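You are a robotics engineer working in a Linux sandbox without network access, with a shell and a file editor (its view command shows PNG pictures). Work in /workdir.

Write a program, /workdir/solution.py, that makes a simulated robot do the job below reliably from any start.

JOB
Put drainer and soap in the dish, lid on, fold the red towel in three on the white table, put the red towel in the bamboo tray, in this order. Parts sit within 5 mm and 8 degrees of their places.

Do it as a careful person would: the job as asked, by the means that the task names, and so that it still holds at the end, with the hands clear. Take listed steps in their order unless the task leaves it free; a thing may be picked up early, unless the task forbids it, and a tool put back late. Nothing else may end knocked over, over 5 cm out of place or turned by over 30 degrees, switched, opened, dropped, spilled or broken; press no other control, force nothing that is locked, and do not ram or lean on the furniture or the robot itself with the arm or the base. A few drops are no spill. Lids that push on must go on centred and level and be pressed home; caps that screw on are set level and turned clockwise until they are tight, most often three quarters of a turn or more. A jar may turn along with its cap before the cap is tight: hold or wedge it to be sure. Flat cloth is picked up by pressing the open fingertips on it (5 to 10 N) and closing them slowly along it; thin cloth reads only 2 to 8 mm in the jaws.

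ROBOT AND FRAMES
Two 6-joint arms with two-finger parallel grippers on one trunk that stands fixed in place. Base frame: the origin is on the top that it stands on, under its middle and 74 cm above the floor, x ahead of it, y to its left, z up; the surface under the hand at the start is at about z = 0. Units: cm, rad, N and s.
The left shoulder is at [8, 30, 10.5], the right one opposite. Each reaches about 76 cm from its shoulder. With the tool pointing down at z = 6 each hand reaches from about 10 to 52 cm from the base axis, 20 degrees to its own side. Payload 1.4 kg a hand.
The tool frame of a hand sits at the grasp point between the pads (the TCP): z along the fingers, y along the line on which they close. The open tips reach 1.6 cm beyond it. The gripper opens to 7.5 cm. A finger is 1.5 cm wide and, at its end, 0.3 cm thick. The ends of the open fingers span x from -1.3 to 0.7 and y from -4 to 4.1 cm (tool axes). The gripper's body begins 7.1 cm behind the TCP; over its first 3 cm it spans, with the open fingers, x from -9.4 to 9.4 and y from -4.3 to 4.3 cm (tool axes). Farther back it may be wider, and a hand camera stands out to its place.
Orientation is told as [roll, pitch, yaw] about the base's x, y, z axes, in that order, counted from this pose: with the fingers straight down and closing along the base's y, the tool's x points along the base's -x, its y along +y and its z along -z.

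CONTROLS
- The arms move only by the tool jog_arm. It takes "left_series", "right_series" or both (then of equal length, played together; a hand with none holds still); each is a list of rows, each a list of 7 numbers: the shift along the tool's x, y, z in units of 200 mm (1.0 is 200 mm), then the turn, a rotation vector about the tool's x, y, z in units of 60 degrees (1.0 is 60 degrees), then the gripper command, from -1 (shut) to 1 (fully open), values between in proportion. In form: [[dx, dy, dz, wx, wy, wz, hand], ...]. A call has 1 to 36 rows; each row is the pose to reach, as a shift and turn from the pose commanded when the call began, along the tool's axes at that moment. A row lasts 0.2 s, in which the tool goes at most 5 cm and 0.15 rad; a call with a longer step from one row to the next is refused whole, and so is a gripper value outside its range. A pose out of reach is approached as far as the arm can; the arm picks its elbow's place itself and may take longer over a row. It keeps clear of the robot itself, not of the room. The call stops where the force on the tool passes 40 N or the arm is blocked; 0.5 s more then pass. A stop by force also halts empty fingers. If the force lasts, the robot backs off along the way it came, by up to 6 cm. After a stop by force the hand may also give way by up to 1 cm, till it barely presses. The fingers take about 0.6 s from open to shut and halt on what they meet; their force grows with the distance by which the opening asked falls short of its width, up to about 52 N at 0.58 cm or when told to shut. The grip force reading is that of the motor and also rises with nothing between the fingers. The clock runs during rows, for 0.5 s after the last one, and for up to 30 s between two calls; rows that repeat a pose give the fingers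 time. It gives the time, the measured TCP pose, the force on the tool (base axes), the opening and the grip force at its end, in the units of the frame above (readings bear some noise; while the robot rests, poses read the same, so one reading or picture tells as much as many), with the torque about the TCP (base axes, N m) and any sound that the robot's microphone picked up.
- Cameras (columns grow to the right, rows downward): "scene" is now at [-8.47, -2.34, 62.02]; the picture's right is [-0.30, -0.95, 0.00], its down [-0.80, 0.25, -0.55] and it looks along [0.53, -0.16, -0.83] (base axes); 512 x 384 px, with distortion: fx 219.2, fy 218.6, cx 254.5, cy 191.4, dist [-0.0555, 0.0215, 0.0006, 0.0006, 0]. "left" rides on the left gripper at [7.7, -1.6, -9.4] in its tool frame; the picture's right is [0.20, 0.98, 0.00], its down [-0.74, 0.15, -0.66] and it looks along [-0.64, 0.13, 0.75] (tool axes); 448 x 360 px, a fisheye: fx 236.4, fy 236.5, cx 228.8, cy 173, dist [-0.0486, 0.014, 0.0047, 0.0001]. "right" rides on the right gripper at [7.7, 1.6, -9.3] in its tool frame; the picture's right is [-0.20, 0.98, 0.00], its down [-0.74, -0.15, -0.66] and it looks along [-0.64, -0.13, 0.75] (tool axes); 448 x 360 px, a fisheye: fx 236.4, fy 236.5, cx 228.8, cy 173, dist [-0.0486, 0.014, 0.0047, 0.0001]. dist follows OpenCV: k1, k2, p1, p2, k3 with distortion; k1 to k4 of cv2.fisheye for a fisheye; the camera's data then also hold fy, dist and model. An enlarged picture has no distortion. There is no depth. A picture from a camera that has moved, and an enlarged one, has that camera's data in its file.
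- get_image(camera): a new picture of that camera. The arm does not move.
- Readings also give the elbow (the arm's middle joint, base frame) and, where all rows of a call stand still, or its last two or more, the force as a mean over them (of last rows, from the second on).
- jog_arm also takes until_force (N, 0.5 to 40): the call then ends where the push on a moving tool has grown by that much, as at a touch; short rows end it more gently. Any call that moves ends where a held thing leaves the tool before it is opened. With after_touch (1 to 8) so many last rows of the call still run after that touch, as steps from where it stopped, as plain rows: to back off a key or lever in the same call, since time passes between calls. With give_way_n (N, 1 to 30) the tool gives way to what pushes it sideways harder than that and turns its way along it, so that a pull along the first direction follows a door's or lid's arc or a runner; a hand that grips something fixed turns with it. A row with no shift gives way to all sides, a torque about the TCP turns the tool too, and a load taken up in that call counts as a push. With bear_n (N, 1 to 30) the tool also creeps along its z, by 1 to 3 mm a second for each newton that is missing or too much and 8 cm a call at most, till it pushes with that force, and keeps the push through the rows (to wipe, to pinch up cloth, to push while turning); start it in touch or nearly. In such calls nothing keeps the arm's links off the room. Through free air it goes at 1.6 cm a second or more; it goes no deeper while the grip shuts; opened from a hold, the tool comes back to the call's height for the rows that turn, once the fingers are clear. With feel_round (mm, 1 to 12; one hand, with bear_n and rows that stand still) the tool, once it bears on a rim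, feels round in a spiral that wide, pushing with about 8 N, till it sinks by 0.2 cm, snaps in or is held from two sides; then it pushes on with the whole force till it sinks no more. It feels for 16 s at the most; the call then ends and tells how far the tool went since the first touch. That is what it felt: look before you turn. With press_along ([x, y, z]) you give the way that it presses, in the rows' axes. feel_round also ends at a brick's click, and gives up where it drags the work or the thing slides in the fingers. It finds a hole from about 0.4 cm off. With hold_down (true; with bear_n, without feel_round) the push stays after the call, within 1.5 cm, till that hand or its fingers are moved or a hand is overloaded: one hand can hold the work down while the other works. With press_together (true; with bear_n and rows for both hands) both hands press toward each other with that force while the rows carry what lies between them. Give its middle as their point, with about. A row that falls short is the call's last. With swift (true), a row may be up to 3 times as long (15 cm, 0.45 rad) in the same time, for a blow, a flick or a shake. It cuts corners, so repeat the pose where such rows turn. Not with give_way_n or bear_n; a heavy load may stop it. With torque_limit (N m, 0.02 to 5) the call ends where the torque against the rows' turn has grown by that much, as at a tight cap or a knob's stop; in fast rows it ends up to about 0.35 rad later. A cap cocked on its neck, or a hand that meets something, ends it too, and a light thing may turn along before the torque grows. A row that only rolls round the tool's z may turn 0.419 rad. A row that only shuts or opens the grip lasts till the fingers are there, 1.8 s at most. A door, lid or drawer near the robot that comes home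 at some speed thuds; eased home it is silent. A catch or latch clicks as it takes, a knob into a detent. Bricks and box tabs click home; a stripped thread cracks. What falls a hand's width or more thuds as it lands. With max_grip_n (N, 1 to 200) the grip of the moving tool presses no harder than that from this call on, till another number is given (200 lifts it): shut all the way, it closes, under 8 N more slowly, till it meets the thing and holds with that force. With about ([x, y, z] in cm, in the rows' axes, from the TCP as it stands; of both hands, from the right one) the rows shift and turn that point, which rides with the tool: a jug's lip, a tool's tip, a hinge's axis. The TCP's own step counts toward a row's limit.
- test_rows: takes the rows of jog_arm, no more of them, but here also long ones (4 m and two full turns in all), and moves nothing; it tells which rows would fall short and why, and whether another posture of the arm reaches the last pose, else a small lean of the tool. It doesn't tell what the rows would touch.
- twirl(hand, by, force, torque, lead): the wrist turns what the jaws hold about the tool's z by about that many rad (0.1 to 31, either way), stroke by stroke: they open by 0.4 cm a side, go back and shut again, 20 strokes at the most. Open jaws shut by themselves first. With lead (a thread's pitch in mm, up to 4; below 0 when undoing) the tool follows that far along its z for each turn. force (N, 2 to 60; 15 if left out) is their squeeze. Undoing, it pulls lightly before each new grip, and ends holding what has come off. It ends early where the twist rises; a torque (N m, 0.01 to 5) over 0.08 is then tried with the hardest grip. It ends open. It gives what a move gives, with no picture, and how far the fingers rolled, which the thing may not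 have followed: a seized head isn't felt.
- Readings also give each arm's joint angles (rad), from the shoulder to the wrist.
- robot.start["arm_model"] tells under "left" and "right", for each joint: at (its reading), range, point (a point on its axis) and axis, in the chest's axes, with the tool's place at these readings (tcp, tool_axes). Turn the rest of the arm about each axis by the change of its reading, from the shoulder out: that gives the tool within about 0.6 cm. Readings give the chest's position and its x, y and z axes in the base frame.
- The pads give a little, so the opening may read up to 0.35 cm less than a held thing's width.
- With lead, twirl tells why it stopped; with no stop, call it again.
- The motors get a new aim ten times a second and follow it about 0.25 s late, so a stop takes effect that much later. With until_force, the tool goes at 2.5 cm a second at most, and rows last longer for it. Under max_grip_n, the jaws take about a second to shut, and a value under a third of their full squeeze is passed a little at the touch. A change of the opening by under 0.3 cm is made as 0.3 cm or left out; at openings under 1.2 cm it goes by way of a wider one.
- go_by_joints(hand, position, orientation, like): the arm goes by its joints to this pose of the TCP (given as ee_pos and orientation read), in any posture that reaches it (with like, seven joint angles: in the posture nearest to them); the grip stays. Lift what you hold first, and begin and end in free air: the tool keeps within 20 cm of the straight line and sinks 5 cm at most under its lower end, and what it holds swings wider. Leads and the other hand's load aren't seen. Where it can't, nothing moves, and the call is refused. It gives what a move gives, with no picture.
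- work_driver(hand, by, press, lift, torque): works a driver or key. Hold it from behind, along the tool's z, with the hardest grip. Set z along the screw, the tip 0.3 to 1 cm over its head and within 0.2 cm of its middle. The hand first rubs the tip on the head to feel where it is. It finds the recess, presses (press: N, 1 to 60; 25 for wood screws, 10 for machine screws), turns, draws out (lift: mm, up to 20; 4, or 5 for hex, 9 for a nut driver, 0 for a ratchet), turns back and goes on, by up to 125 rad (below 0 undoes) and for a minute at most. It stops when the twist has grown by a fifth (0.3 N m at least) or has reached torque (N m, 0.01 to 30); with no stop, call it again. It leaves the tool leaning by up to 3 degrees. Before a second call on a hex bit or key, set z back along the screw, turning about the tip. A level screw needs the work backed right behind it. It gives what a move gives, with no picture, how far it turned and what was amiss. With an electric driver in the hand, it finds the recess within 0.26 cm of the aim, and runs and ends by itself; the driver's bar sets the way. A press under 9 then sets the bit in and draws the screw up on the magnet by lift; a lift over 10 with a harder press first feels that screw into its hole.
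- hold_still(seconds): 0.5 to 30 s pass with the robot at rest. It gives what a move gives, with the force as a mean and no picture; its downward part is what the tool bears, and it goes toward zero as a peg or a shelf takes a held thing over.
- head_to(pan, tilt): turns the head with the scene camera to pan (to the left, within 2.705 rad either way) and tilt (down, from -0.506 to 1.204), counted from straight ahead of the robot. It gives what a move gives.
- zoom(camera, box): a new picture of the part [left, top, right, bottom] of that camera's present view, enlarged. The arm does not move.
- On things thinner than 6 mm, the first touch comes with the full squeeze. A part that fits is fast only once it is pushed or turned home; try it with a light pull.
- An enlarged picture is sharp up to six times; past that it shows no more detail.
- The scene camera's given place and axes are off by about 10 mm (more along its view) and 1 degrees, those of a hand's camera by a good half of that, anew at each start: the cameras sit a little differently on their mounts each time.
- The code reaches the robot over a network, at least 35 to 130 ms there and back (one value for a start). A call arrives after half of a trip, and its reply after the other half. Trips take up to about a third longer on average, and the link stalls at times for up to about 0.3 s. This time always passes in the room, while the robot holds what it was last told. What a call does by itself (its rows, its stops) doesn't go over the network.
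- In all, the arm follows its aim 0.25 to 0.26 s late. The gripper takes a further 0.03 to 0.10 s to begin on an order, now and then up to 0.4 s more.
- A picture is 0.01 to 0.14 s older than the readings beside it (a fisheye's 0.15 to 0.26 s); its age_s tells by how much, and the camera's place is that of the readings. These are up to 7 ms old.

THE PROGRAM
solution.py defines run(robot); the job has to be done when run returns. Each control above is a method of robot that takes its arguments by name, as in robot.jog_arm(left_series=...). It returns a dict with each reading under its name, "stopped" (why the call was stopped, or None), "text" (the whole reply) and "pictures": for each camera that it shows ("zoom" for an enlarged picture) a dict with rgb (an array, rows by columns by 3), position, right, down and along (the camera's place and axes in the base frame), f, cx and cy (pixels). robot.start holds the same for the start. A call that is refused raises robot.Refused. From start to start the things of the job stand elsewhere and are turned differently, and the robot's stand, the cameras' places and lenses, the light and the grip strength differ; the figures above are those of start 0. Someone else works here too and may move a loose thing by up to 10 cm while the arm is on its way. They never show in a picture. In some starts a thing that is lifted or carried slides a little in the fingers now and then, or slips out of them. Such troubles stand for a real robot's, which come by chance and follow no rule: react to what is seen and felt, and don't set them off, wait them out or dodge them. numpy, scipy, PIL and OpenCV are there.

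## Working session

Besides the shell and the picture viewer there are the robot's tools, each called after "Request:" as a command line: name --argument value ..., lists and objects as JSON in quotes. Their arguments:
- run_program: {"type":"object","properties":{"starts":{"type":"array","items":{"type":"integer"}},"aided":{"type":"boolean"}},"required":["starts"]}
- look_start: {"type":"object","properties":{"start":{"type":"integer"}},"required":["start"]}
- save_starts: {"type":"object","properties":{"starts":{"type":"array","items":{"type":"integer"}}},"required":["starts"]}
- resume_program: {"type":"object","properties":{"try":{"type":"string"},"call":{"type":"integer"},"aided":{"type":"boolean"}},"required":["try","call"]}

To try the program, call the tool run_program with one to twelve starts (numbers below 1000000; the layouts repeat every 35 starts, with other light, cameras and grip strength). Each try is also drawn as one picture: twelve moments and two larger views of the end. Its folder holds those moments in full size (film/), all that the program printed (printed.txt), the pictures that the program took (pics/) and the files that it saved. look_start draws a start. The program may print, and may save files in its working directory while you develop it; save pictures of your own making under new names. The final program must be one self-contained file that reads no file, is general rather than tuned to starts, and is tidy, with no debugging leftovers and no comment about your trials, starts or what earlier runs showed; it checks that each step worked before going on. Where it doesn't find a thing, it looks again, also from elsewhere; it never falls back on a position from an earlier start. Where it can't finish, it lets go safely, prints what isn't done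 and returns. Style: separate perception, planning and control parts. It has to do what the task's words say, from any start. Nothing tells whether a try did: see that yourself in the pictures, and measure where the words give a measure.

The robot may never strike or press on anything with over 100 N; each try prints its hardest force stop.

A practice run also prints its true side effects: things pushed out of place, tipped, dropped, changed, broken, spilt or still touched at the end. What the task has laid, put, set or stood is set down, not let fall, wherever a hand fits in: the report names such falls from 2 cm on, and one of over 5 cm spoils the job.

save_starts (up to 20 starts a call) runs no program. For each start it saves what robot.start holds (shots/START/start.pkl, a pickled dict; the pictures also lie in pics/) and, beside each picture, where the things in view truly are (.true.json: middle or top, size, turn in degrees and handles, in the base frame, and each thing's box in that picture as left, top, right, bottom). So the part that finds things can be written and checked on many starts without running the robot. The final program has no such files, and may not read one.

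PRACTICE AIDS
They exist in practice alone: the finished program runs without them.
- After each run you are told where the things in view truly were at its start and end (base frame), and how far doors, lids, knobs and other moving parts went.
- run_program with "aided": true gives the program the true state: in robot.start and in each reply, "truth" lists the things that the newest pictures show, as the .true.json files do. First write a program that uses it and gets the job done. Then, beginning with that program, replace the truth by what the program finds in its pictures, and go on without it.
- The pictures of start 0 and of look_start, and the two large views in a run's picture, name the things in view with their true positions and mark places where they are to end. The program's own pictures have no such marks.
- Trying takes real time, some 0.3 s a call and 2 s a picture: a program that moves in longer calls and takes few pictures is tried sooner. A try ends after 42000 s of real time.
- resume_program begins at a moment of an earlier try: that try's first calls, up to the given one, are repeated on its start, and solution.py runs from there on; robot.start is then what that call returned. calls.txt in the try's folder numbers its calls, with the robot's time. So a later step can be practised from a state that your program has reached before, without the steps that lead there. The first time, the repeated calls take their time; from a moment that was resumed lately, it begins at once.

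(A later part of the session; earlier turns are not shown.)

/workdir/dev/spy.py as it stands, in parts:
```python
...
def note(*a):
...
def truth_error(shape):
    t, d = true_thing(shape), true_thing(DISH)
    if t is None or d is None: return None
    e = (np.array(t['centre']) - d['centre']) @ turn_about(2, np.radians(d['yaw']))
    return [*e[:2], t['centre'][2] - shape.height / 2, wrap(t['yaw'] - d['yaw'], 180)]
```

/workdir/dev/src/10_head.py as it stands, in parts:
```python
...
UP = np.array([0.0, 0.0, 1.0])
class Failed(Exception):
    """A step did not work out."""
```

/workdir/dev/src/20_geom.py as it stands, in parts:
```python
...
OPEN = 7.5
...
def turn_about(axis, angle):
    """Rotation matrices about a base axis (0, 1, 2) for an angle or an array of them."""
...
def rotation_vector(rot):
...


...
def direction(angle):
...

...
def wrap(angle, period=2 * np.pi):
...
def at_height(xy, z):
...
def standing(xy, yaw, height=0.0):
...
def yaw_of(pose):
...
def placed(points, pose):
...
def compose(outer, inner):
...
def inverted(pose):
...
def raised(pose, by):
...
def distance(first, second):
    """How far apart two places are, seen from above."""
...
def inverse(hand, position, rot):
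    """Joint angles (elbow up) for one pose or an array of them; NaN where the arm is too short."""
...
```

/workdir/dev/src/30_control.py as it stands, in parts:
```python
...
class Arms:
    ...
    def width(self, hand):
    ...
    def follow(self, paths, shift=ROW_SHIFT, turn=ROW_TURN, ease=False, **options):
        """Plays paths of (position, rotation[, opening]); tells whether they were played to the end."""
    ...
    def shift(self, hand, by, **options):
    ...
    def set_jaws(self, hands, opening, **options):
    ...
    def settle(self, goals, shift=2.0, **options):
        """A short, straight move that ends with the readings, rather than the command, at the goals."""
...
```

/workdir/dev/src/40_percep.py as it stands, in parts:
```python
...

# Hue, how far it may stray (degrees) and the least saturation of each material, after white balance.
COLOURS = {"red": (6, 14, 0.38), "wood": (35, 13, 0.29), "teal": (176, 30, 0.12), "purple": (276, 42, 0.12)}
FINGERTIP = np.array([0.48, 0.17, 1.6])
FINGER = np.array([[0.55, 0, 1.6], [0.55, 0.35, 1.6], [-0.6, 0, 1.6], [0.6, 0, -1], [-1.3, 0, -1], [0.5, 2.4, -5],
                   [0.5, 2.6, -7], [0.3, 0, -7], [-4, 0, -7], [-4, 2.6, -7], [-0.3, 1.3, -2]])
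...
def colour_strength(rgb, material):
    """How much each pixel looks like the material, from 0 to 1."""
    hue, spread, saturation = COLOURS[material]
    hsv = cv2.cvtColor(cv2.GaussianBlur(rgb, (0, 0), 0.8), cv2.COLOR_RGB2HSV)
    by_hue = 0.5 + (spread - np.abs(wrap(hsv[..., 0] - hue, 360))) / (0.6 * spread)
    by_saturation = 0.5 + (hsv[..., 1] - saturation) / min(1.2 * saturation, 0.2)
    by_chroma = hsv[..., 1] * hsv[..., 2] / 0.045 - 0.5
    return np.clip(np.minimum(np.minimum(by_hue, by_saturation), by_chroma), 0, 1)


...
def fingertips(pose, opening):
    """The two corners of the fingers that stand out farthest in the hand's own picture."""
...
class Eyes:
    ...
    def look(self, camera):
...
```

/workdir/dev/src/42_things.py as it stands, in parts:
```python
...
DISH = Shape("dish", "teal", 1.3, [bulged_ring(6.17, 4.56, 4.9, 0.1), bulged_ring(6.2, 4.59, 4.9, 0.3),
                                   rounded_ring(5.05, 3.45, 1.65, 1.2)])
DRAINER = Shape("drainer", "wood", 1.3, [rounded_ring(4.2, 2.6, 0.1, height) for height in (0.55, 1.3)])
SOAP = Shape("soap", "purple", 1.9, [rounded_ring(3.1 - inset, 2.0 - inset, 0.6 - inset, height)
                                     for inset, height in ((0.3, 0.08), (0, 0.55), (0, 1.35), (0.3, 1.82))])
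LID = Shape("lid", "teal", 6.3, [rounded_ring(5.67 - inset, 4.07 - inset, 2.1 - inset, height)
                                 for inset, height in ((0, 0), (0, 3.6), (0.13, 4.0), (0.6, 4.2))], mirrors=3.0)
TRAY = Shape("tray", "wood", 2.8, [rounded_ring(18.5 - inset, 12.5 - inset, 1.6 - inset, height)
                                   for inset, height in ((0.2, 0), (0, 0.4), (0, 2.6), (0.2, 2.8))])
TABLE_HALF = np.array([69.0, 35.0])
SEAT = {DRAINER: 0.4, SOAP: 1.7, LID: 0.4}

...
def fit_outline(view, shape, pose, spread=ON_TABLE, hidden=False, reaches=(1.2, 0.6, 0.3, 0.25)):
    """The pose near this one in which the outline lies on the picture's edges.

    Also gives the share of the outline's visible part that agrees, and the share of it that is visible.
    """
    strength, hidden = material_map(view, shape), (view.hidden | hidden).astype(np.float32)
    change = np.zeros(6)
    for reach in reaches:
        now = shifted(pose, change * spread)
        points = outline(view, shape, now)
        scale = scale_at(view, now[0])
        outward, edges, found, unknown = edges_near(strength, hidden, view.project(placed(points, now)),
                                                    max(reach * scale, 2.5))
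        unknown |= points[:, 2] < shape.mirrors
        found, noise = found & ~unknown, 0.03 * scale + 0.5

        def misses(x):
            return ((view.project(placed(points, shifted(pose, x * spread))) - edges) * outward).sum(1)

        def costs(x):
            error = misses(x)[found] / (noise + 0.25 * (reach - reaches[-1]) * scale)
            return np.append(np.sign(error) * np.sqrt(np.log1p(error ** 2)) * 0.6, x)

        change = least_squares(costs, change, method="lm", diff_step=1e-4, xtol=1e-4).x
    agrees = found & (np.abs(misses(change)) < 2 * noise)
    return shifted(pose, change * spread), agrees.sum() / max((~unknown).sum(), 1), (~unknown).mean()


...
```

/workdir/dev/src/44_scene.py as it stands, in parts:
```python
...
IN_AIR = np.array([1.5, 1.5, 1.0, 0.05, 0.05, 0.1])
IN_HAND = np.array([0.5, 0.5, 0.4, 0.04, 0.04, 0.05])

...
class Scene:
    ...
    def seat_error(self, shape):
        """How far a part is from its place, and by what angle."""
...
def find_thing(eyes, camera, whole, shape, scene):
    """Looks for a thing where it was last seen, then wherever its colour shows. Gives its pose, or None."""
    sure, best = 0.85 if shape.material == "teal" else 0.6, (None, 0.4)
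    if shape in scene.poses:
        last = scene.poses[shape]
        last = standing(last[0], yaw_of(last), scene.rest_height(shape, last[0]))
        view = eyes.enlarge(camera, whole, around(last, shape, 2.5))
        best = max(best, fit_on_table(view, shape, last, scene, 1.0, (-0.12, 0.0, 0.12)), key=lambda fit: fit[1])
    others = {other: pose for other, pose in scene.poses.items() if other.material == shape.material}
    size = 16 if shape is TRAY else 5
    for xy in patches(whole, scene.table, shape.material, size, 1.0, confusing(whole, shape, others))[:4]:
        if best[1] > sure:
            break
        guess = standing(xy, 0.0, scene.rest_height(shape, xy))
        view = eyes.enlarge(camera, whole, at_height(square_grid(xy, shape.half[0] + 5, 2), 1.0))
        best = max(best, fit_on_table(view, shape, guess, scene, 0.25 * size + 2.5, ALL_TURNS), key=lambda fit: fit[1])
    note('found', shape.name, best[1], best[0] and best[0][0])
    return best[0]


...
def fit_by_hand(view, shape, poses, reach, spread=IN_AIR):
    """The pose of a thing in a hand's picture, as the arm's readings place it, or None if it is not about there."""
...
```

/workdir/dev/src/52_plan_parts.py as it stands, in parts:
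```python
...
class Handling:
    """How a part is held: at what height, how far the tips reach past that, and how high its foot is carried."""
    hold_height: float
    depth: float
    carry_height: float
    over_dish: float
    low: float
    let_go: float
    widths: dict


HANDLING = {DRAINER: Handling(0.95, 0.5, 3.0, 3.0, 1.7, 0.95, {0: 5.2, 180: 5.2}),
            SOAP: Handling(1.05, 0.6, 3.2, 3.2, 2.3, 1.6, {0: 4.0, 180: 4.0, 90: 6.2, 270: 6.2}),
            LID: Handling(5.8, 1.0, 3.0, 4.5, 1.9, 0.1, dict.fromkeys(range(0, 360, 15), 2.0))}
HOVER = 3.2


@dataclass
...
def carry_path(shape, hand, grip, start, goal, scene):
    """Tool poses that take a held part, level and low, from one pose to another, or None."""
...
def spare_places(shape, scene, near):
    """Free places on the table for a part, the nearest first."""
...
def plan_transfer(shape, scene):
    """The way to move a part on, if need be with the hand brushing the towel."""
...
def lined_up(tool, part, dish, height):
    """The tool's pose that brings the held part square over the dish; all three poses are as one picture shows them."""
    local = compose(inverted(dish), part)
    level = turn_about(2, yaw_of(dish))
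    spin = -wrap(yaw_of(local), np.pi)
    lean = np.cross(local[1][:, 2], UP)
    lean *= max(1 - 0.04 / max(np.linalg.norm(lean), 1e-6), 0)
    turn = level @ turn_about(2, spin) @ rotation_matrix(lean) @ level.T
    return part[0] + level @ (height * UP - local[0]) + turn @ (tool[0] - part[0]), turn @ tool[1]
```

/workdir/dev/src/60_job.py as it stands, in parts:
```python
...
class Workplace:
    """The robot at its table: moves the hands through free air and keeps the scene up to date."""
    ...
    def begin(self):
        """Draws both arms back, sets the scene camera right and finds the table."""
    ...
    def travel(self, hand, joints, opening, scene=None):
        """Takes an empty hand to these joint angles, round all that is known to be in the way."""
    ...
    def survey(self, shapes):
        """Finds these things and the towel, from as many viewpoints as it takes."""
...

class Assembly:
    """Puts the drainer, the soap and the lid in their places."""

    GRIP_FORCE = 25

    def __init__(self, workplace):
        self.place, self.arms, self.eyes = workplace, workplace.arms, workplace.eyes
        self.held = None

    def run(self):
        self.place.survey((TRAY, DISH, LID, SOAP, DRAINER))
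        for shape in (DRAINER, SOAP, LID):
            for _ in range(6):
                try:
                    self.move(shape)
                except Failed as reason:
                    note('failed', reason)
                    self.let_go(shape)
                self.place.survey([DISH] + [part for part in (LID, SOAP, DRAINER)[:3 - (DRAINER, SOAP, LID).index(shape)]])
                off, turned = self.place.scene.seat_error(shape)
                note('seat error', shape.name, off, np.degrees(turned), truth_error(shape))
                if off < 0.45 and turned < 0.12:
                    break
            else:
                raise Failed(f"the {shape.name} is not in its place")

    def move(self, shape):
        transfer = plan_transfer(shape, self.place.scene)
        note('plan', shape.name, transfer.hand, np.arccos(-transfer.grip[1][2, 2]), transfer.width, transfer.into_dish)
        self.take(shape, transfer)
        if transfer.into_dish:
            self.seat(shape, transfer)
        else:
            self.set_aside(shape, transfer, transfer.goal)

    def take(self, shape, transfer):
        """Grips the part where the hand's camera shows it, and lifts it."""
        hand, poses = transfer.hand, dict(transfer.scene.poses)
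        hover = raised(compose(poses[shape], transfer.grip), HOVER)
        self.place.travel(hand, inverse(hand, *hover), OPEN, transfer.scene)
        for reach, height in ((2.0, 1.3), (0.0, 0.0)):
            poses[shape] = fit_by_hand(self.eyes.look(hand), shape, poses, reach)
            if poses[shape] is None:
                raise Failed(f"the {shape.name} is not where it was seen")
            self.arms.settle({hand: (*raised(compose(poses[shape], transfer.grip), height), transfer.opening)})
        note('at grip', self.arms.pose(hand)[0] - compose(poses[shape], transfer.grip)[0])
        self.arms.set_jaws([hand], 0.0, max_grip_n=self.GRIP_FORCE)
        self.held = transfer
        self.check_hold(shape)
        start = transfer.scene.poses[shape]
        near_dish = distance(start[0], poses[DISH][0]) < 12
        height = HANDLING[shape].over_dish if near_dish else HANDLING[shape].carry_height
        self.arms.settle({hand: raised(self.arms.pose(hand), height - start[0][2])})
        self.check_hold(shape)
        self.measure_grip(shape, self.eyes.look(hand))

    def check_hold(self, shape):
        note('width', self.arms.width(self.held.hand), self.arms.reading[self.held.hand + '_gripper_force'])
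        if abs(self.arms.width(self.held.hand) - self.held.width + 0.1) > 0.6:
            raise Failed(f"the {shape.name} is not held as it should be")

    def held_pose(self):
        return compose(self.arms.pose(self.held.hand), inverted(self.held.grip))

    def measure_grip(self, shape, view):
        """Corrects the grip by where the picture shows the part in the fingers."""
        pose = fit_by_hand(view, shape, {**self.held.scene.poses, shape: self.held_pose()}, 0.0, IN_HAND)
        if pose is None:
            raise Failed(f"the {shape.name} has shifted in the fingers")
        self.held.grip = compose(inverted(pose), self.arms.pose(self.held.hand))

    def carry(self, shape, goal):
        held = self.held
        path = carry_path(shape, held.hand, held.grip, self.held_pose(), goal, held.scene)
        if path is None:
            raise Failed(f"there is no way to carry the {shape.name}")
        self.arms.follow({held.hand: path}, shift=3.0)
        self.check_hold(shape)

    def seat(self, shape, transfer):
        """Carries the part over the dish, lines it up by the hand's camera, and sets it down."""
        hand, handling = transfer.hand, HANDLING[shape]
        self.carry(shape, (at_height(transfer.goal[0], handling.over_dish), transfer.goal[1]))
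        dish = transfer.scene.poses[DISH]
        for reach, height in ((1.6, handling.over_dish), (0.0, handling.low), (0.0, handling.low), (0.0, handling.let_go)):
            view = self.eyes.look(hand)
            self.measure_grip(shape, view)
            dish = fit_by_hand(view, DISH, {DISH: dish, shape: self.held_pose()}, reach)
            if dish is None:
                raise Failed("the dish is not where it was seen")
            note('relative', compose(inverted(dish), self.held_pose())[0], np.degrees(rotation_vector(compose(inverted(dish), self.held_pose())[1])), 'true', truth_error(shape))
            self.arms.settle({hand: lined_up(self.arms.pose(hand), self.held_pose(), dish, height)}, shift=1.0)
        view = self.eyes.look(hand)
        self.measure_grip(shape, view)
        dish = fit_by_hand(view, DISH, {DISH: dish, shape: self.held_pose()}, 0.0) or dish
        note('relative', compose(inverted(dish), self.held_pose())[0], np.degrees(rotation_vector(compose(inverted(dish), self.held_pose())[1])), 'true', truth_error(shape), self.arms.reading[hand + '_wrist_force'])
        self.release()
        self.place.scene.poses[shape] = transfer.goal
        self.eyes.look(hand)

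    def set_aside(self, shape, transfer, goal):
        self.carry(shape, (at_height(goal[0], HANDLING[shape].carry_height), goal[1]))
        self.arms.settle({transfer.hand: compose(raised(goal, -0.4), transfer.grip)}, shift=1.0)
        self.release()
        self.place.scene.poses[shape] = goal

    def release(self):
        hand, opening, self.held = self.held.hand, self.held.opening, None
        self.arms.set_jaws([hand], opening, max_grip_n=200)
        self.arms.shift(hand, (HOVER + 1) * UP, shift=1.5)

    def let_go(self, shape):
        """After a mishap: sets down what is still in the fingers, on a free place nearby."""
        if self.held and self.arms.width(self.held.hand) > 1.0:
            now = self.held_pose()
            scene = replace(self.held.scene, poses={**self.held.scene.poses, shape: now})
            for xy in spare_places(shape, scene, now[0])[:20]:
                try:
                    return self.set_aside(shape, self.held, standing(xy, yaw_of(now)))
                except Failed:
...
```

View /workdir/dev/t.png

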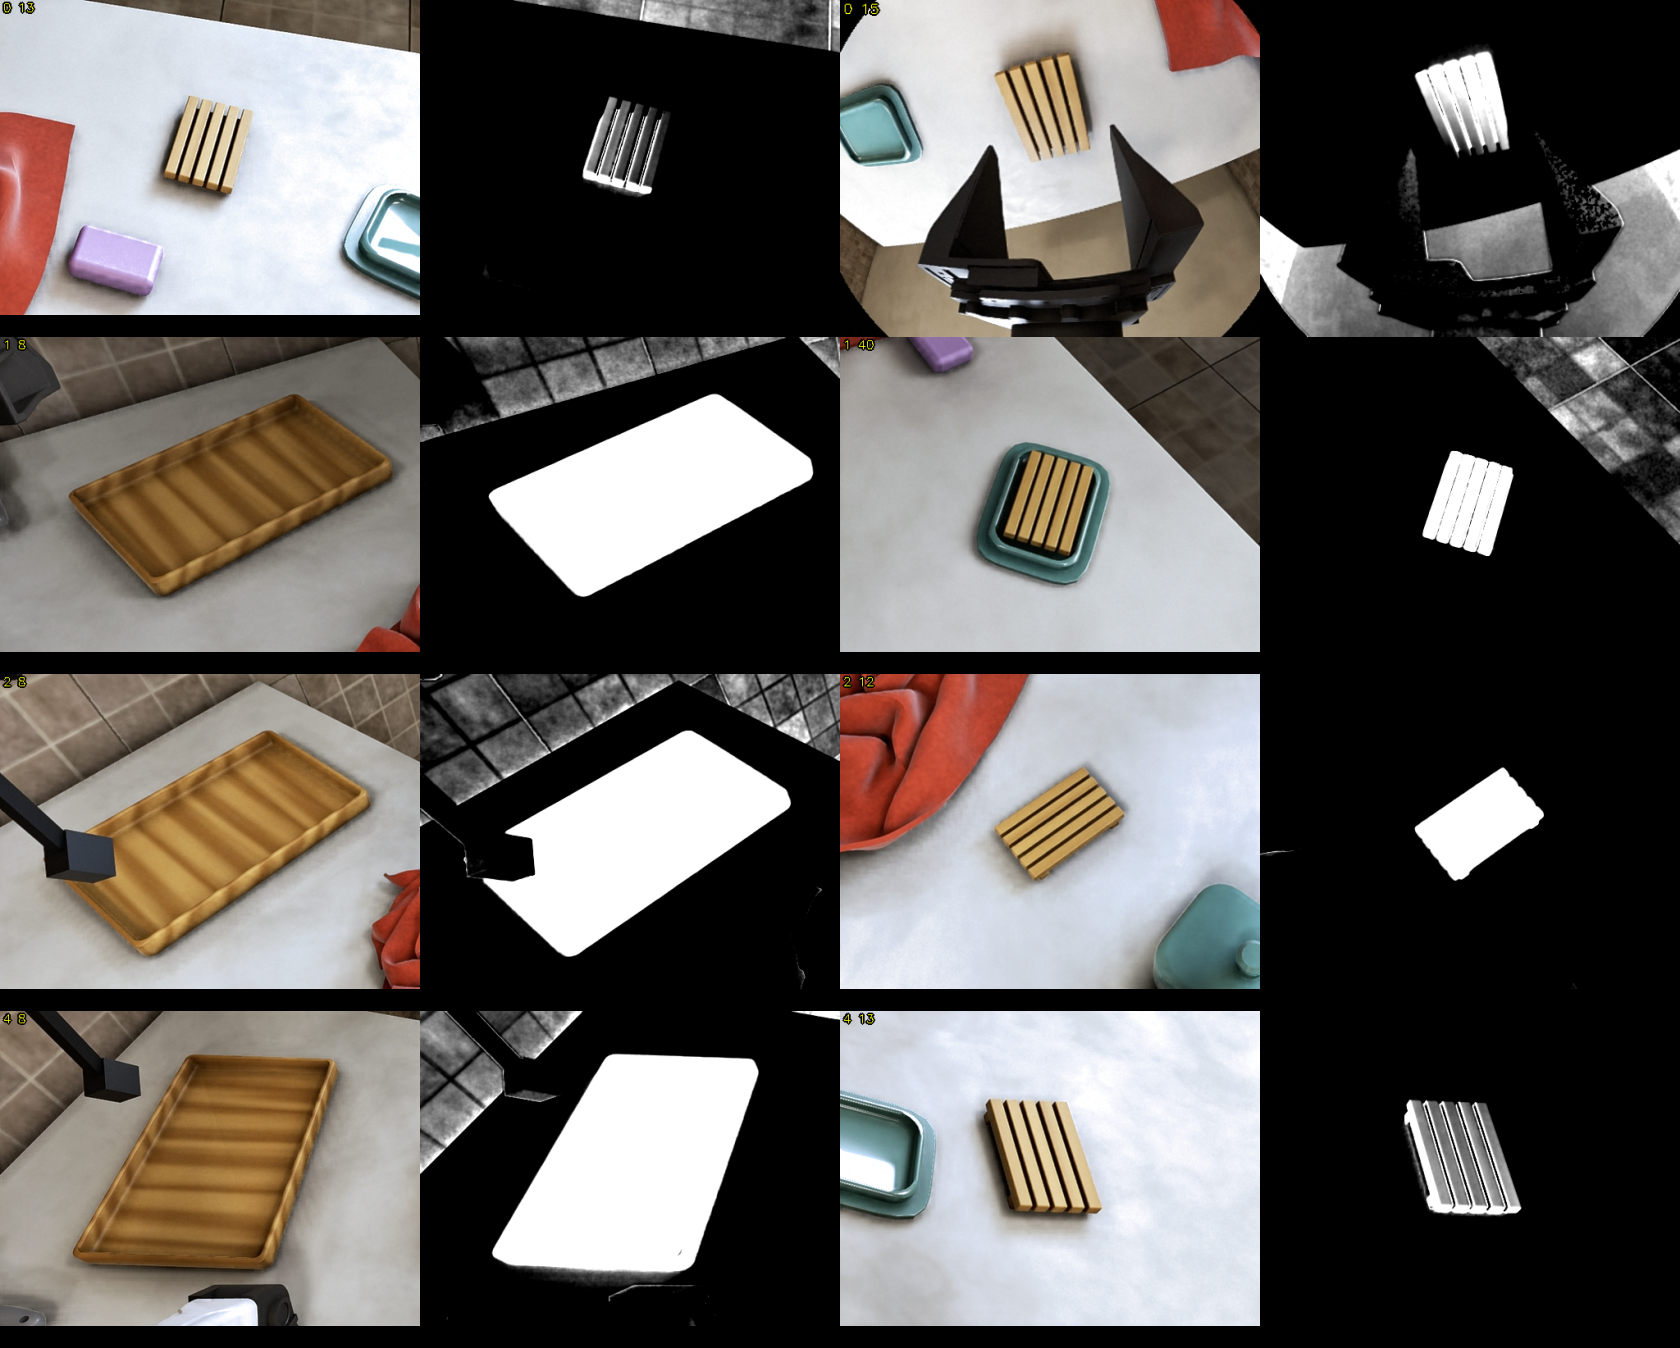

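```bash
cd /workdir && python3 - <<'EOF'
def sub(p,*pairs):
    p='/workdir/dev/'+p; s=open(p).read()
    for a,b in pairs:
        assert a in s,(p,a); s=s.replace(a,b)
    open(p,'w').write(s)
sub('src/40_percep.py',
('''# Hue, how far it may stray (degrees) and the least saturation of each material, after white balance.
COLOURS = {"red": (6, 14, 0.38), "wood": (35, 13, 0.29), "teal": (176, 30, 0.12), "purple": (276, 42, 0.12)}''',
'''# Each material's hue, how far that may stray (degrees), and its least saturation in the shade and in glare.
COLOURS = {"red": (6, 14, 0.38, 0.32), "wood": (35, 13, 0.29, 0.16), "teal": (176, 30, 0.12, 0.12),
           "purple": (276, 42, 0.12, 0.12)}'''),
('''    hue, spread, saturation = COLOURS[material]
    hsv = cv2.cvtColor(cv2.GaussianBlur(rgb, (0, 0), 0.8), cv2.COLOR_RGB2HSV)
''','''    hue, spread, *saturations = COLOURS[material]
    hsv = cv2.cvtColor(cv2.GaussianBlur(rgb, (0, 0), 0.8), cv2.COLOR_RGB2HSV)
    saturation = np.interp(hsv[..., 2], (0.55, 0.85), saturations).astype(np.float32)
'''),
("/ min(1.2 * saturation, 0.2)","/ np.minimum(1.2 * saturation, 0.2)"))
sub('src/42_things.py',("SEAT = {DRAINER: 0.4, SOAP: 1.7, LID: 0.4}","SEAT = {DRAINER: 0.6, SOAP: 1.9, LID: 0.5}"),
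("found & ~unknown, 0.03 * scale + 0.5","found & ~unknown, max(0.03, 0.006 * shape.half[0]) * scale + 0.5"))
sub('src/44_scene.py',("0.85 if shape.material == \"teal\" else 0.6, (None, 0.4)","0.88 if shape.material == \"teal\" else 0.7, (None, 0.5)"),
("IN_HAND = ","REVISITED = np.array([0.6, 0.6, 0.12, 0.008, 0.008, 0.03])\nIN_HAND = "))
sub('src/52_plan_parts.py',
('''    """How a part is held: at what height, how far the tips reach past that, and how high its foot is carried."""''',
'''    """How a part is handled.

    It is held at `hold_height` with the tips `depth` farther on; its foot is carried at `carry_height`, or at
    `over_dish`, and lined up at `last_check`. `widths` tells its width for each turn of the hand, in degrees.
    """'''),
("    low: float\n    let_go: float\n","    last_check: float\n"),
("Handling(0.95, 0.5, 3.0, 3.0, 1.7, 0.95, {","Handling(0.95, 0.4, 3.0, 3.0, 1.8, {"),
("Handling(1.05, 0.6, 3.2, 3.2, 2.3, 1.6, {","Handling(1.05, 0.6, 3.2, 3.4, 2.7, {"),
("Handling(5.8, 1.0, 3.0, 4.5, 1.9, 0.1, dict","Handling(5.8, 1.0, 3.0, 4.7, 2.0, dict"),
("max(1 - 0.04 / max","max(1 - 0.06 / max"),
("HOVER = 3.2\n","HOVER = 3.2\nABOVE_RIM = DISH.height + 0.3\n"))
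open('/workdir/dev/src/52_plan_parts.py','a').write('''

def lowest_tip(tool):
    """The height of the lowest corner of the fingertips."""
    return placed(FINGER[:3], tool)[:, 2].min()
''')
p='/workdir/dev/src/60_job.py'; s=open(p).read()
s=s[:s.index("class Assembly:")]+'''class Assembly:
    """Puts the drainer, the soap and the lid in their places."""

    ORDER = (DRAINER, SOAP, LID)
    GRIP_FORCE = 25

    def __init__(self, workplace):
        self.place, self.arms, self.eyes = workplace, workplace.arms, workplace.eyes
        self.held = None

    def install(self, shape):
        """Moves a part until both a hand's camera and the head's show it in its place."""
        for _ in range(7):
            try:
                seated = self.move(shape)
            except Failed as reason:
                note('failed', reason)
                seated = self.let_go(shape)
            self.place.survey((DISH, *self.ORDER[self.ORDER.index(shape):][::-1]))
            off, turned = self.place.scene.seat_error(shape)
            note('seat error', shape.name, off, np.degrees(turned), truth_error(shape))
            if seated and off < 0.7 and turned < 0.14:
                return
        raise Failed(f"the {shape.name} is not in its place")

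    def move(self, shape):
        """Takes a part to its place or on the way there; tells whether it now sits in its place."""
        transfer = plan_transfer(shape, self.place.scene)
        note('plan', shape.name, transfer.hand, np.arccos(-transfer.grip[1][2, 2]), transfer.width, transfer.into_dish)
        if not transfer.into_dish:
            self.take(shape, transfer)
            self.set_aside(shape, transfer.goal)
            return False
        dish = self.preview(transfer) if shape is LID else None
        self.take(shape, transfer)
        return self.seat(shape, dish)

    def preview(self, transfer):
        """The dish as the hand sees it from where it will hold the lid, which then hides most of it."""
        hand, poses = transfer.hand, transfer.scene.poses
        if distance(poses[LID][0], poses[DISH][0]) < 6:
            return poses[DISH]
        over = compose((at_height(transfer.goal[0], HANDLING[LID].over_dish), transfer.goal[1]), transfer.grip)
        self.place.travel(hand, inverse(hand, *over), OPEN, transfer.scene)
        return self.locate(self.eyes.look(hand), DISH, poses, 2.0)

    def locate(self, view, shape, poses, reach=0.0, spread=IN_AIR):
        pose = fit_by_hand(view, shape, poses, reach, spread)
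        if pose is None:
            raise Failed(f"the {shape.name} is not where it should be")
        return pose

    def take(self, shape, transfer):
        """Grips the part where the hand's camera shows it, and lifts it."""
        hand, poses, start = transfer.hand, dict(transfer.scene.poses), transfer.scene.poses[shape]
        from_dish = distance(start[0], poses[DISH][0])
        if from_dish < 4:
            transfer.grip = raised(transfer.grip, max(ABOVE_RIM - lowest_tip(compose(start, transfer.grip)), 0))
        hover = raised(compose(start, transfer.grip), HOVER)
        self.place.travel(hand, inverse(hand, *hover), OPEN, transfer.scene)
        for reach, height in ((2.0, 1.3), (0.0, 0.0)):
            poses[shape] = self.locate(self.eyes.look(hand), shape, poses, reach)
            self.arms.settle({hand: (*raised(compose(poses[shape], transfer.grip), height), transfer.opening)})
        note('at grip', self.arms.pose(hand)[0] - compose(poses[shape], transfer.grip)[0])
        self.arms.set_jaws([hand], 0.0, max_grip_n=self.GRIP_FORCE)
        self.held = transfer
        self.check_hold(shape)
        height = HANDLING[shape].over_dish if from_dish < 12 else HANDLING[shape].carry_height
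        self.arms.settle({hand: raised(self.arms.pose(hand), height - start[0][2])})
        self.check_hold(shape)
        transfer.grip = compose(inverted(self.in_hand(shape, self.eyes.look(hand))), self.arms.pose(hand))

    def check_hold(self, shape):
        note('width', self.arms.width(self.held.hand), self.arms.reading[self.held.hand + '_gripper_force'])
        if abs(self.arms.width(self.held.hand) - self.held.width) > 0.7:
            raise Failed(f"the {shape.name} is not held as it should be")

    def held_pose(self):
        return compose(self.arms.pose(self.held.hand), inverted(self.held.grip))

    def in_hand(self, shape, view, dish=None):
        """Where the picture shows the part that is in the fingers."""
        poses = {**self.held.scene.poses, shape: self.held_pose()}
        return self.locate(view, shape, {**poses, DISH: dish or poses[DISH]}, 0.0, IN_HAND)

    def carry(self, shape, goal):
        held = self.held
        path = carry_path(shape, held.hand, held.grip, self.held_pose(), goal, held.scene)
        if path is None:
            raise Failed(f"there is no way to carry the {shape.name}")
        self.arms.follow({held.hand: path}, shift=3.0)
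        self.check_hold(shape)

    def seat(self, shape, previewed):
        """Carries the part over the dish, lines it up by the hand's camera and sets it down; tells whether it sits."""
        transfer, handling = self.held, HANDLING[shape]
        hand, dish = transfer.hand, previewed or transfer.scene.poses[DISH]
        self.carry(shape, (at_height(transfer.goal[0], handling.over_dish), transfer.goal[1]))
        height = handling.over_dish
        for count in range(8):
            view = self.eyes.look(hand)
            part = self.in_hand(shape, view, dish)
            dish = self.locate(view, DISH, {DISH: previewed or dish, shape: part}, 0.0 if count else 1.6,
                               REVISITED if previewed else IN_AIR)
            local, tool = compose(inverted(dish), part), self.arms.pose(hand)
            note('relative', local[0], np.degrees(rotation_vector(local[1] @ turn_about(2, -yaw_of(local)))), np.degrees(wrap(yaw_of(local), np.pi)), 'true', truth_error(shape))
            if height == handling.last_check and (distance(local[0], (0, 0)) < 0.13 + 0.025 * count or count == 7):
                break
            if distance(local[0], (0, 0)) < 0.3 + 0.1 * count:
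                height = handling.last_check
            self.arms.settle({hand: lined_up(tool, part, dish, height)}, shift=1.0)
        tips = lowest_tip(compose(inverted(part), tool))
        self.arms.settle({hand: lined_up(tool, part, dish, max(SEAT[shape] - 0.3, ABOVE_RIM - tips))}, shift=0.7)
        if shape is LID:
            self.rock(hand)
        self.release()
        self.place.scene.poses[shape] = transfer.goal
        return self.sits(shape, self.eyes.look(hand), dish, transfer.goal)

    def rock(self, hand):
        """Presses lightly and goes round in a small circle, so that the lid finds its way over the rim."""
        middle, rot = raised(self.arms.aim[hand], -0.5)
        ring = 0.5 * at_height(direction(np.arange(0, 7.1, 0.785)), 0)
        self.arms.follow({hand: [(middle + step, rot) for step in (0, *ring, 0)]})

    def sits(self, shape, view, dish, goal):
        """Whether the hand's picture shows the part level and centred in the dish."""
        seat = compose(dish, standing((0, 0), yaw_of(goal) - yaw_of(dish) - wrap(yaw_of(goal) - yaw_of(dish), np.pi), SEAT[shape]))
        part = self.locate(view, shape, {DISH: dish, shape: seat}, 0.0, IN_HAND)
        dish = self.locate(view, DISH, {DISH: dish, shape: part}, 0.0, REVISITED)
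        local = compose(inverted(dish), part)
        note('SITS', shape.name, local[0], np.degrees(np.arccos(local[1][2, 2])), np.degrees(wrap(yaw_of(local), np.pi)), 'true', truth_error(shape))
        return (distance(local[0], (0, 0)) < 0.42 and local[0][2] < SEAT[shape] + 0.45 and
                local[1][2, 2] > np.cos(0.09) and abs(wrap(yaw_of(local), np.pi)) < 0.1)

    def set_aside(self, shape, goal):
        self.carry(shape, (at_height(goal[0], HANDLING[shape].carry_height), goal[1]))
        self.arms.settle({self.held.hand: compose(raised(goal, -0.4), self.held.grip)}, shift=1.0)
        self.release()
        self.place.scene.poses[shape] = goal

    def release(self):
        """Opens the fingers and lifts them; where something keeps them from opening, tries again a little higher."""
        hand, opening, self.held = self.held.hand, self.held.opening, None
        for _ in range(4):
            self.arms.set_jaws([hand], opening)
            if self.arms.width(hand) > opening - 0.8:
                break
            note('blocked', self.arms.width(hand))
            self.arms.set_jaws([hand], 0.0)
            self.arms.settle({hand: raised(self.arms.pose(hand), 0.35)})
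        self.arms.shift(hand, (HOVER + 1) * UP, shift=1.5, max_grip_n=200)

    def let_go(self, shape):
        """After a mishap: sets down what is still in the fingers, on a free place nearby."""
        if self.held and self.arms.width(self.held.hand) > 1.0:
            now = self.held_pose()
            scene = replace(self.held.scene, poses={**self.held.scene.poses, shape: now})
            for xy in spare_places(shape, scene, now[0])[:20]:
                try:
                    return self.set_aside(shape, standing(xy, yaw_of(now)))
                except Failed:
                    continue
        if self.held:
            self.release()
'''
open(p,'w').write(s)
sub('spy.py',("wrap(t['yaw'] - d['yaw'], 180)]","wrap(t['yaw'] - d['yaw'], 180), t['tilt']]"))
EOF
cat > dev/exp/p1.py <<'EOF'
@guarded
def run(robot):
    place=Workplace(robot); place.begin(); place.survey((TRAY, DISH, LID, SOAP, DRAINER)); A=Assembly(place)
    for shape in A.ORDER: A.install(shape)
EOF
cat > dev/sub.py <<'EOF'
def sub(p,*pairs):
    p='/workdir/dev/'+p; s=open(p).read()
    for a,b in pairs:
        assert a in s,(p,a); s=s.replace(a,b)
    open(p,'w').write(s)
EOF
dev/mk.sh p1
```

```text
(no output)
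```

Request:
run_program --starts '[0,2,4,5,6,8,10,16,25,26,33,34]' --aided true

```text
start 0: the program ran to its end; ended at 272 s after 248 calls; force stops 0; side effects: none; picture: runs/019_start0/film.png
truly, at the start (base frame, cm): teal soap dish middle [36.2, -34.8, 0.7], turned 57.0 degrees; slatted soap drainer middle [46.4, -19.6, 0.7], turned 160.0 degrees; purple soap bar middle [35.4, -11.2, 1.0], turned -110.0 degrees; teal china lid middle [18.6, -16.9, 3.2], turned -149.0 degrees; red towel middle [43.0, 4.0, 1.8], its own corners [[56.0, 10.4, 0.3], [40.1, 10.7, 0.3], [22.4, 2.6, 0.5], [48.8, -9.4, 0.3]], 33% lying open; white table top [31.8, 7.7, 0.0], turned 76.0 degrees; bamboo tray inside top [47.2, 46.7, 0.6], turned 97.0 degrees; bamboo tray middle [47.2, 46.7, 1.4], turned 97.0 degrees
truly, at the end (base frame, cm): teal soap dish middle [46.4, -40.3, 0.7], turned 53.0 degrees; slatted soap drainer middle [17.7, -53.7, 0.7], turned -124.0 degrees; purple soap bar middle [46.3, -39.9, 1.6], turned -127.0 degrees; teal china lid middle [18.6, -16.9, 3.2], turned -149.0 degrees; red towel middle [43.0, 4.0, 1.8], its own corners [[56.0, 10.4, 0.3], [40.1, 10.7, 0.3], [22.4, 2.6, 0.5], [48.8, -9.4, 0.3]], 33% lying open; white table top [31.8, 7.7, 0.0], turned 76.0 degrees; bamboo tray inside top [47.2, 46.7, 0.6], turned 97.0 degrees

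start 2: the program ran to its end; ended at 337 s after 317 calls; force stops 0; side effects: none; picture: runs/019_start2/film.png
truly, at the start (base frame, cm): teal soap dish middle [20.4, -21.2, 0.7], turned -87.0 degrees; slatted soap drainer middle [21.9, 5.6, 0.7], turned 129.0 degrees; purple soap bar middle [42.7, -1.4, 1.0], turned -75.0 degrees; teal china lid middle [10.0, -7.6, 3.2], turned -128.0 degrees; red towel middle [35.0, 20.1, 2.0], its own corners [[46.5, 28.5, 2.3], [32.3, 26.8, 0.3], [16.9, 23.0, 4.4], [39.8, 7.5, 0.3]], 29% lying open; white table top [27.0, 24.4, 0.0], turned 56.0 degrees; bamboo tray inside top [55.7, 54.8, 0.6], turned 52.0 degrees; bamboo tray middle [55.7, 54.8, 1.4], turned 52.0 degrees
truly, at the end (base frame, cm): teal soap dish middle [38.5, -7.4, 1.6], turned -84.0 degrees; slatted soap drainer middle [33.8, -3.3, 0.7], turned 91.0 degrees; purple soap bar middle [37.9, -7.6, 2.6], turned -84.0 degrees; teal china lid middle [9.5, -8.2, 3.2], turned -134.0 degrees; red towel middle [35.0, 20.1, 2.0], its own corners [[46.5, 28.5, 2.3], [32.3, 26.8, 0.3], [16.9, 23.0, 4.4], [39.8, 7.5, 0.3]], 29% lying open; white table top [27.0, 24.4, 0.0], turned 56.0 degrees; bamboo tray inside top [55.7, 54.8, 0.6], turned 52.0 degrees

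start 4: the program ran to its end; ended at 221 s after 194 calls; force stops 0; side effects: none; picture: runs/019_start4/film.png
truly, at the start (base frame, cm): teal soap dish middle [34.1, -27.7, 0.7], turned 71.0 degrees; slatted soap drainer middle [32.9, -40.6, 0.7], turned -3.0 degrees; purple soap bar middle [48.1, -9.6, 1.0], turned 65.0 degrees; teal china lid middle [17.7, -12.4, 3.2], turned -131.0 degrees; red towel middle [34.2, 5.8, 2.0], its own corners [[47.5, 10.2, 0.8], [32.1, 12.5, 0.3], [25.8, 12.1, 3.2], [38.1, -6.6, 0.3]], 27% lying open; white table top [26.8, 7.5, 0.0], turned 76.0 degrees; bamboo tray inside top [36.1, 45.9, 0.6], turned 88.0 degrees; bamboo tray middle [36.1, 45.9, 1.4], turned 88.0 degrees
truly, at the end (base frame, cm): teal soap dish middle [31.8, -27.0, 0.7], turned 72.0 degrees; slatted soap drainer middle [31.8, -26.8, 1.3], turned 72.0 degrees; purple soap bar middle [48.1, -9.6, 1.0], turned 65.0 degrees; teal china lid middle [17.7, -12.4, 3.2], turned -131.0 degrees; red towel middle [34.2, 5.8, 2.0], its own corners [[47.5, 10.2, 0.8], [32.1, 12.5, 0.3], [25.8, 12.1, 3.2], [38.1, -6.6, 0.3]], 27% lying open; white table top [26.8, 7.5, 0.0], turned 76.0 degrees; bamboo tray inside top [36.1, 45.9, 0.6], turned 88.0 degrees

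start 5: the program ran to its end; ended at 154 s after 188 calls; force stops 0; side effects: none; picture: runs/019_start5/film.png
truly, at the start (base frame, cm): teal soap dish middle [21.1, -16.4, 0.7], turned 158.0 degrees; slatted soap drainer middle [41.8, -44.5, 0.7], turned -177.0 degrees; purple soap bar middle [36.4, -21.0, 1.0], turned -88.0 degrees; teal china lid middle [50.3, -22.2, 3.2], turned 103.0 degrees; red towel middle [35.7, 5.6, 2.0], its own corners [[49.5, 8.9, 0.4], [34.1, 12.3, 0.3], [28.0, 11.3, 3.3], [37.4, -7.2, 0.3]], 26% lying open; white table top [30.7, 6.9, 0.0], turned 77.0 degrees; bamboo tray inside top [40.4, 37.5, 0.6], turned 59.0 degrees; bamboo tray middle [40.4, 37.5, 1.4], turned 59.0 degrees
truly, at the end (base frame, cm): teal soap dish middle [21.3, -15.8, 0.7], turned 158.0 degrees; slatted soap drainer middle [21.3, -15.8, 1.3], turned 159.0 degrees; purple soap bar middle [36.4, -21.0, 1.0], turned -88.0 degrees; teal china lid middle [50.3, -22.2, 3.2], turned 103.0 degrees; red towel middle [35.7, 5.6, 2.0], its own corners [[49.5, 8.9, 0.4], [34.1, 12.3, 0.3], [28.0, 11.3, 3.3], [37.4, -7.2, 0.3]], 26% lying open; white table top [30.7, 6.9, 0.0], turned 77.0 degrees; bamboo tray inside top [40.4, 37.5, 0.6], turned 59.0 degrees; bamboo tray middle [40.4, 37.5, 1.4], turned 59.0 degrees

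start 6: the program ran to its end; ended at 85 s after 87 calls; force stops 0; side effects: none; picture: runs/019_start6/film.png
truly, at the start (base frame, cm): teal soap dish middle [23.3, -24.7, 0.7], turned 15.0 degrees; slatted soap drainer middle [37.9, -11.5, 0.7], turned -37.0 degrees; purple soap bar middle [50.6, 2.7, 1.0], turned 177.0 degrees; teal china lid middle [19.2, -0.2, 3.2], turned 144.0 degrees; red towel middle [32.6, 15.6, 1.9], its own corners [[47.0, 16.3, 0.9], [33.4, 22.8, 0.3], [13.4, 22.6, 0.3], [31.3, 3.1, 0.3]], 31% lying open; white table top [25.2, 21.0, 0.0], turned 59.0 degrees; bamboo tray inside top [43.1, 44.3, 0.6], turned 58.0 degrees; bamboo tray middle [43.1, 44.3, 1.4], turned 58.0 degrees
truly, at the end (base frame, cm): teal soap dish middle [23.7, -24.3, 0.7], turned 15.0 degrees; slatted soap drainer middle [23.5, -24.4, 1.3], turned 15.0 degrees; purple soap bar middle [23.6, -24.5, 2.9], turned -166.0 degrees; teal china lid middle [23.9, -24.4, 3.7], turned -165.0 degrees; red towel middle [32.6, 15.6, 1.9], its own corners [[47.0, 16.3, 0.9], [33.4, 22.8, 0.3], [13.4, 22.6, 0.3], [31.3, 3.1, 0.3]], 31% lying open; white table top [25.2, 21.0, 0.0], turned 59.0 degrees; bamboo tray inside top [43.1, 44.3, 0.6], turned 58.0 degrees

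start 8: the program ran to its end; ended at 188 s after 146 calls; force stops 0; side effects: none; picture: runs/019_start8/film.png
truly, at the start (base frame, cm): teal soap dish middle [40.0, -35.6, 0.7], turned -63.0 degrees; slatted soap drainer middle [49.4, -17.3, 0.7], turned -95.0 degrees; purple soap bar middle [54.0, 3.2, 1.0], turned 107.0 degrees; teal china lid middle [19.5, -17.6, 3.2], turned 128.0 degrees; red towel middle [39.3, -0.1, 1.9], its own corners [[50.4, 9.5, 0.9], [34.7, 5.7, 0.3], [20.3, -6.9, 0.3], [48.5, -10.8, 0.3]], 33% lying open; white table top [29.0, 10.5, 0.0], turned 88.0 degrees; bamboo tray inside top [37.2, 37.8, 0.6], turned 90.0 degrees; bamboo tray middle [37.2, 37.8, 1.4], turned 90.0 degrees
truly, at the end (base frame, cm): teal soap dish middle [40.7, -35.7, 0.7], turned -63.0 degrees; slatted soap drainer middle [40.6, -35.7, 1.3], turned 117.0 degrees; purple soap bar middle [40.7, -35.6, 2.9], turned 117.0 degrees; teal china lid middle [40.7, -35.9, 3.7], turned 117.0 degrees; red towel middle [40.1, 0.8, 1.7], its own corners [[52.5, 13.7, 0.3], [35.5, 8.1, 0.3], [20.1, -6.8, 0.3], [48.0, -12.6, 0.3]], 41% lying open; white table top [29.0, 10.5, 0.0], turned 88.0 degrees; bamboo tray inside top [37.2, 37.8, 0.6], turned 90.0 degrees

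start 10: the program ran to its end; ended at 113 s after 109 calls; force stops 0; side effects: none; picture: runs/019_start10/film.png
truly, at the start (base frame, cm): teal soap dish middle [48.6, -33.4, 0.7], turned -10.0 degrees; slatted soap drainer middle [56.7, -14.0, 0.7], turned 60.0 degrees; purple soap bar middle [52.5, 6.5, 1.0], turned -20.0 degrees; teal china lid middle [25.7, -23.4, 3.2], turned -7.0 degrees; red towel middle [33.5, 8.6, 1.9], its own corners [[41.0, 21.0, 0.5], [27.5, 12.1, 0.3], [16.9, -1.7, 2.8], [44.5, 2.0, 0.3]], 28% lying open; white table top [25.1, 8.1, 0.0], turned 100.0 degrees; bamboo tray inside top [31.0, 43.9, 0.6], turned 109.0 degrees; bamboo tray middle [31.0, 43.9, 1.4], turned 109.0 degrees; succulent middle [8.0, -56.8, 5.3], turned 100.0 degrees
truly, at the end (base frame, cm): teal soap dish middle [48.6, -33.4, 0.7], turned -10.0 degrees; slatted soap drainer middle [58.0, -24.3, 0.7], turned 61.0 degrees; purple soap bar middle [52.5, 6.5, 1.0], turned -20.0 degrees; teal china lid middle [25.7, -23.4, 3.2], turned -7.0 degrees; red towel middle [33.5, 8.6, 1.9], its own corners [[41.0, 21.0, 0.5], [27.5, 12.1, 0.3], [16.9, -1.7, 2.8], [44.5, 2.0, 0.3]], 28% lying open; white table top [25.1, 8.1, 0.0], turned 100.0 degrees; bamboo tray inside top [31.0, 43.9, 0.6], turned 109.0 degrees

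start 16: the program ran to its end; ended at 78 s after 85 calls; force stops 0; side effects: none; picture: runs/019_start16/film.png
truly, at the start (base frame, cm): teal soap dish middle [52.3, -30.6, 0.7], turned -28.0 degrees; slatted soap drainer middle [53.8, -47.9, 0.7], turned 170.0 degrees; purple soap bar middle [37.4, -28.9, 1.0], turned 54.0 degrees; teal china lid middle [19.3, -42.3, 3.2], turned -130.0 degrees; red towel middle [39.3, -2.5, 1.9], its own corners [[53.2, 2.3, 0.6], [37.6, 4.6, 0.4], [19.8, -0.4, 2.4], [43.8, -15.2, 0.3]], 30% lying open; white table top [30.2, -5.4, 0.0], turned 92.0 degrees; bamboo tray inside top [39.8, 25.7, 0.6], turned 77.0 degrees; bamboo tray middle [39.8, 25.7, 1.4], turned 77.0 degrees; succulent middle [4.3, -67.3, 5.3], turned 92.0 degrees
truly, at the end (base frame, cm): teal soap dish middle [51.9, -31.3, 0.7], turned -28.0 degrees; teal china lid middle [52.1, -31.3, 3.7], turned -29.0 degrees; red towel middle [39.3, -2.5, 1.9], its own corners [[53.2, 2.3, 0.6], [37.6, 4.6, 0.4], [19.8, -0.4, 2.4], [43.8, -15.2, 0.3]], 30% lying open; white table top [30.2, -5.4, 0.0], turned 92.0 degrees; bamboo tray inside top [39.8, 25.7, 0.6], turned 77.0 degrees; bamboo tray middle [39.8, 25.7, 1.4], turned 77.0 degrees

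start 25: the program ran to its end; ended at 230 s after 219 calls; force stops 0; side effects: none; picture: runs/019_start25/film.png
truly, at the start (base frame, cm): teal soap dish middle [40.1, -33.0, 0.7], turned -32.0 degrees; slatted soap drainer middle [50.9, -3.3, 0.7], turned -68.0 degrees; purple soap bar middle [40.4, -15.5, 1.0], turned -3.0 degrees; teal china lid middle [23.5, -23.4, 3.2], turned -118.0 degrees; red towel middle [36.5, 8.3, 1.9], its own corners [[47.4, 16.9, 0.3], [32.1, 13.7, 0.3], [26.8, 10.2, 3.6], [44.5, -2.5, 0.3]], 28% lying open; white table top [26.9, 9.5, 0.0], turned 84.0 degrees; bamboo tray inside top [39.4, 36.4, 0.6], turned 84.0 degrees; bamboo tray middle [39.4, 36.4, 1.4], turned 84.0 degrees
truly, at the end (base frame, cm): teal soap dish middle [40.6, -32.3, 0.7], turned -32.0 degrees; slatted soap drainer middle [40.4, -32.3, 1.3], turned 148.0 degrees; purple soap bar middle [40.6, -32.2, 2.9], turned -34.0 degrees; teal china lid middle [27.0, -42.4, 3.2], turned 152.0 degrees; red towel middle [36.5, 8.3, 1.9], its own corners [[47.4, 16.9, 0.3], [32.1, 13.7, 0.3], [26.8, 10.2, 3.6], [44.5, -2.5, 0.3]], 28% lying open; white table top [26.9, 9.5, 0.0], turned 84.0 degrees; bamboo tray inside top [39.4, 36.4, 0.6], turned 84.0 degrees

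start 26: the program ran to its end; ended at 82 s after 84 calls; force stops 0; side effects: none; picture: runs/019_start26/film.png
truly, at the start (base frame, cm): teal soap dish middle [26.8, 7.2, 0.7], turned 145.0 degrees; slatted soap drainer middle [42.6, -14.2, 0.7], turned -50.0 degrees; purple soap bar middle [32.8, -5.0, 1.0], turned -18.0 degrees; teal china lid middle [21.4, -15.1, 3.2], turned 0.0 degrees; red towel middle [49.5, 18.4, 2.1], its own corners [[63.7, 17.4, 0.6], [49.8, 25.3, 0.3], [42.3, 27.7, 3.6], [48.5, 5.8, 0.3]], 25% lying open; white table top [41.7, 24.4, 0.0], turned 47.0 degrees; bamboo tray inside top [70.5, 52.0, 0.6], turned 40.0 degrees; bamboo tray middle [70.5, 52.0, 1.4], turned 40.0 degrees
truly, at the end (base frame, cm): teal soap dish middle [26.8, 7.2, 0.7], turned 145.0 degrees; slatted soap drainer middle [27.0, 7.2, 1.3], turned -36.0 degrees; purple soap bar middle [27.0, 7.4, 2.9], turned -34.0 degrees; teal china lid middle [26.7, 7.1, 3.7], turned -35.0 degrees; red towel middle [49.5, 18.4, 2.1], its own corners [[63.7, 17.4, 0.6], [49.8, 25.3, 0.3], [42.3, 27.7, 3.6], [48.5, 5.8, 0.3]], 25% lying open; white table top [41.7, 24.4, 0.0], turned 47.0 degrees; bamboo tray inside top [70.5, 52.0, 0.6], turned 40.0 degrees

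start 33: the program ran to its end; ended at 87 s after 92 calls; force stops 0; side effects: none; picture: runs/019_start33/film.png
truly, at the start (base frame, cm): teal soap dish middle [55.4, -7.5, 0.7], turned -146.0 degrees; slatted soap drainer middle [49.3, 6.4, 0.7], turned -156.0 degrees; purple soap bar middle [34.1, -0.1, 1.0], turned 1.0 degrees; teal china lid middle [21.4, -14.1, 3.2], turned 85.0 degrees; red towel middle [32.0, 22.3, 2.0], its own corners [[42.1, 32.2, 0.3], [27.3, 27.1, 0.3], [22.2, 22.8, 3.0], [41.5, 12.7, 0.3]], 26% lying open; white table top [27.1, 20.7, 0.0], turned 101.0 degrees; bamboo tray inside top [21.7, 58.9, 0.6], turned 95.0 degrees; succulent middle [11.2, -44.6, 5.3], turned 101.0 degrees; bamboo tray middle [21.7, 58.9, 1.4], turned 95.0 degrees
truly, at the end (base frame, cm): teal soap dish middle [55.4, -7.5, 0.7], turned -146.0 degrees; slatted soap drainer middle [55.4, -7.6, 1.3], turned -146.0 degrees; purple soap bar middle [34.1, -0.1, 1.0], turned 1.0 degrees; teal china lid middle [21.4, -14.1, 3.2], turned 85.0 degrees; red towel middle [32.0, 22.3, 2.0], its own corners [[42.1, 32.2, 0.3], [27.3, 27.1, 0.3], [22.2, 22.8, 3.0], [41.5, 12.7, 0.3]], 26% lying open; white table top [27.1, 20.7, 0.0], turned 101.0 degrees; bamboo tray inside top [21.7, 58.9, 0.6], turned 95.0 degrees

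start 34: the program ran to its end; ended at 312 s after 194 calls; force stops 0; side effects: none; picture: runs/019_start34/film.png
truly, at the start (base frame, cm): teal soap dish middle [35.0, -34.4, 0.7], turned -171.0 degrees; slatted soap drainer middle [48.6, -37.9, 0.7], turned 149.0 degrees; purple soap bar middle [53.7, -4.4, 1.0], turned -70.0 degrees; teal china lid middle [32.9, -19.9, 3.2], turned 169.0 degrees; red towel middle [34.2, 2.3, 2.0], its own corners [[48.4, 7.0, 1.0], [31.9, 9.5, 0.3], [14.0, 2.5, 0.3], [39.5, -10.2, 0.5]], 33% lying open; white table top [27.7, 4.6, 0.0], turned 77.0 degrees; bamboo tray inside top [42.2, 43.5, 0.6], turned 71.0 degrees; bamboo tray middle [42.2, 43.5, 1.4], turned 71.0 degrees
truly, at the end (base frame, cm): teal soap dish middle [34.7, -35.0, 0.7], turned -171.0 degrees; slatted soap drainer middle [34.6, -35.1, 1.3], turned -176.0 degrees; purple soap bar middle [53.7, -4.4, 1.0], turned -70.0 degrees; teal china lid middle [32.9, -19.9, 3.2], turned 169.0 degrees; red towel middle [34.2, 2.3, 2.0], its own corners [[48.4, 7.0, 1.0], [31.9, 9.5, 0.3], [14.0, 2.5, 0.3], [39.5, -10.2, 0.5]], 33% lying open; white table top [27.7, 4.6, 0.0], turned 77.0 degrees; bamboo tray inside top [42.2, 43.5, 0.6], turned 71.0 degrees
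```

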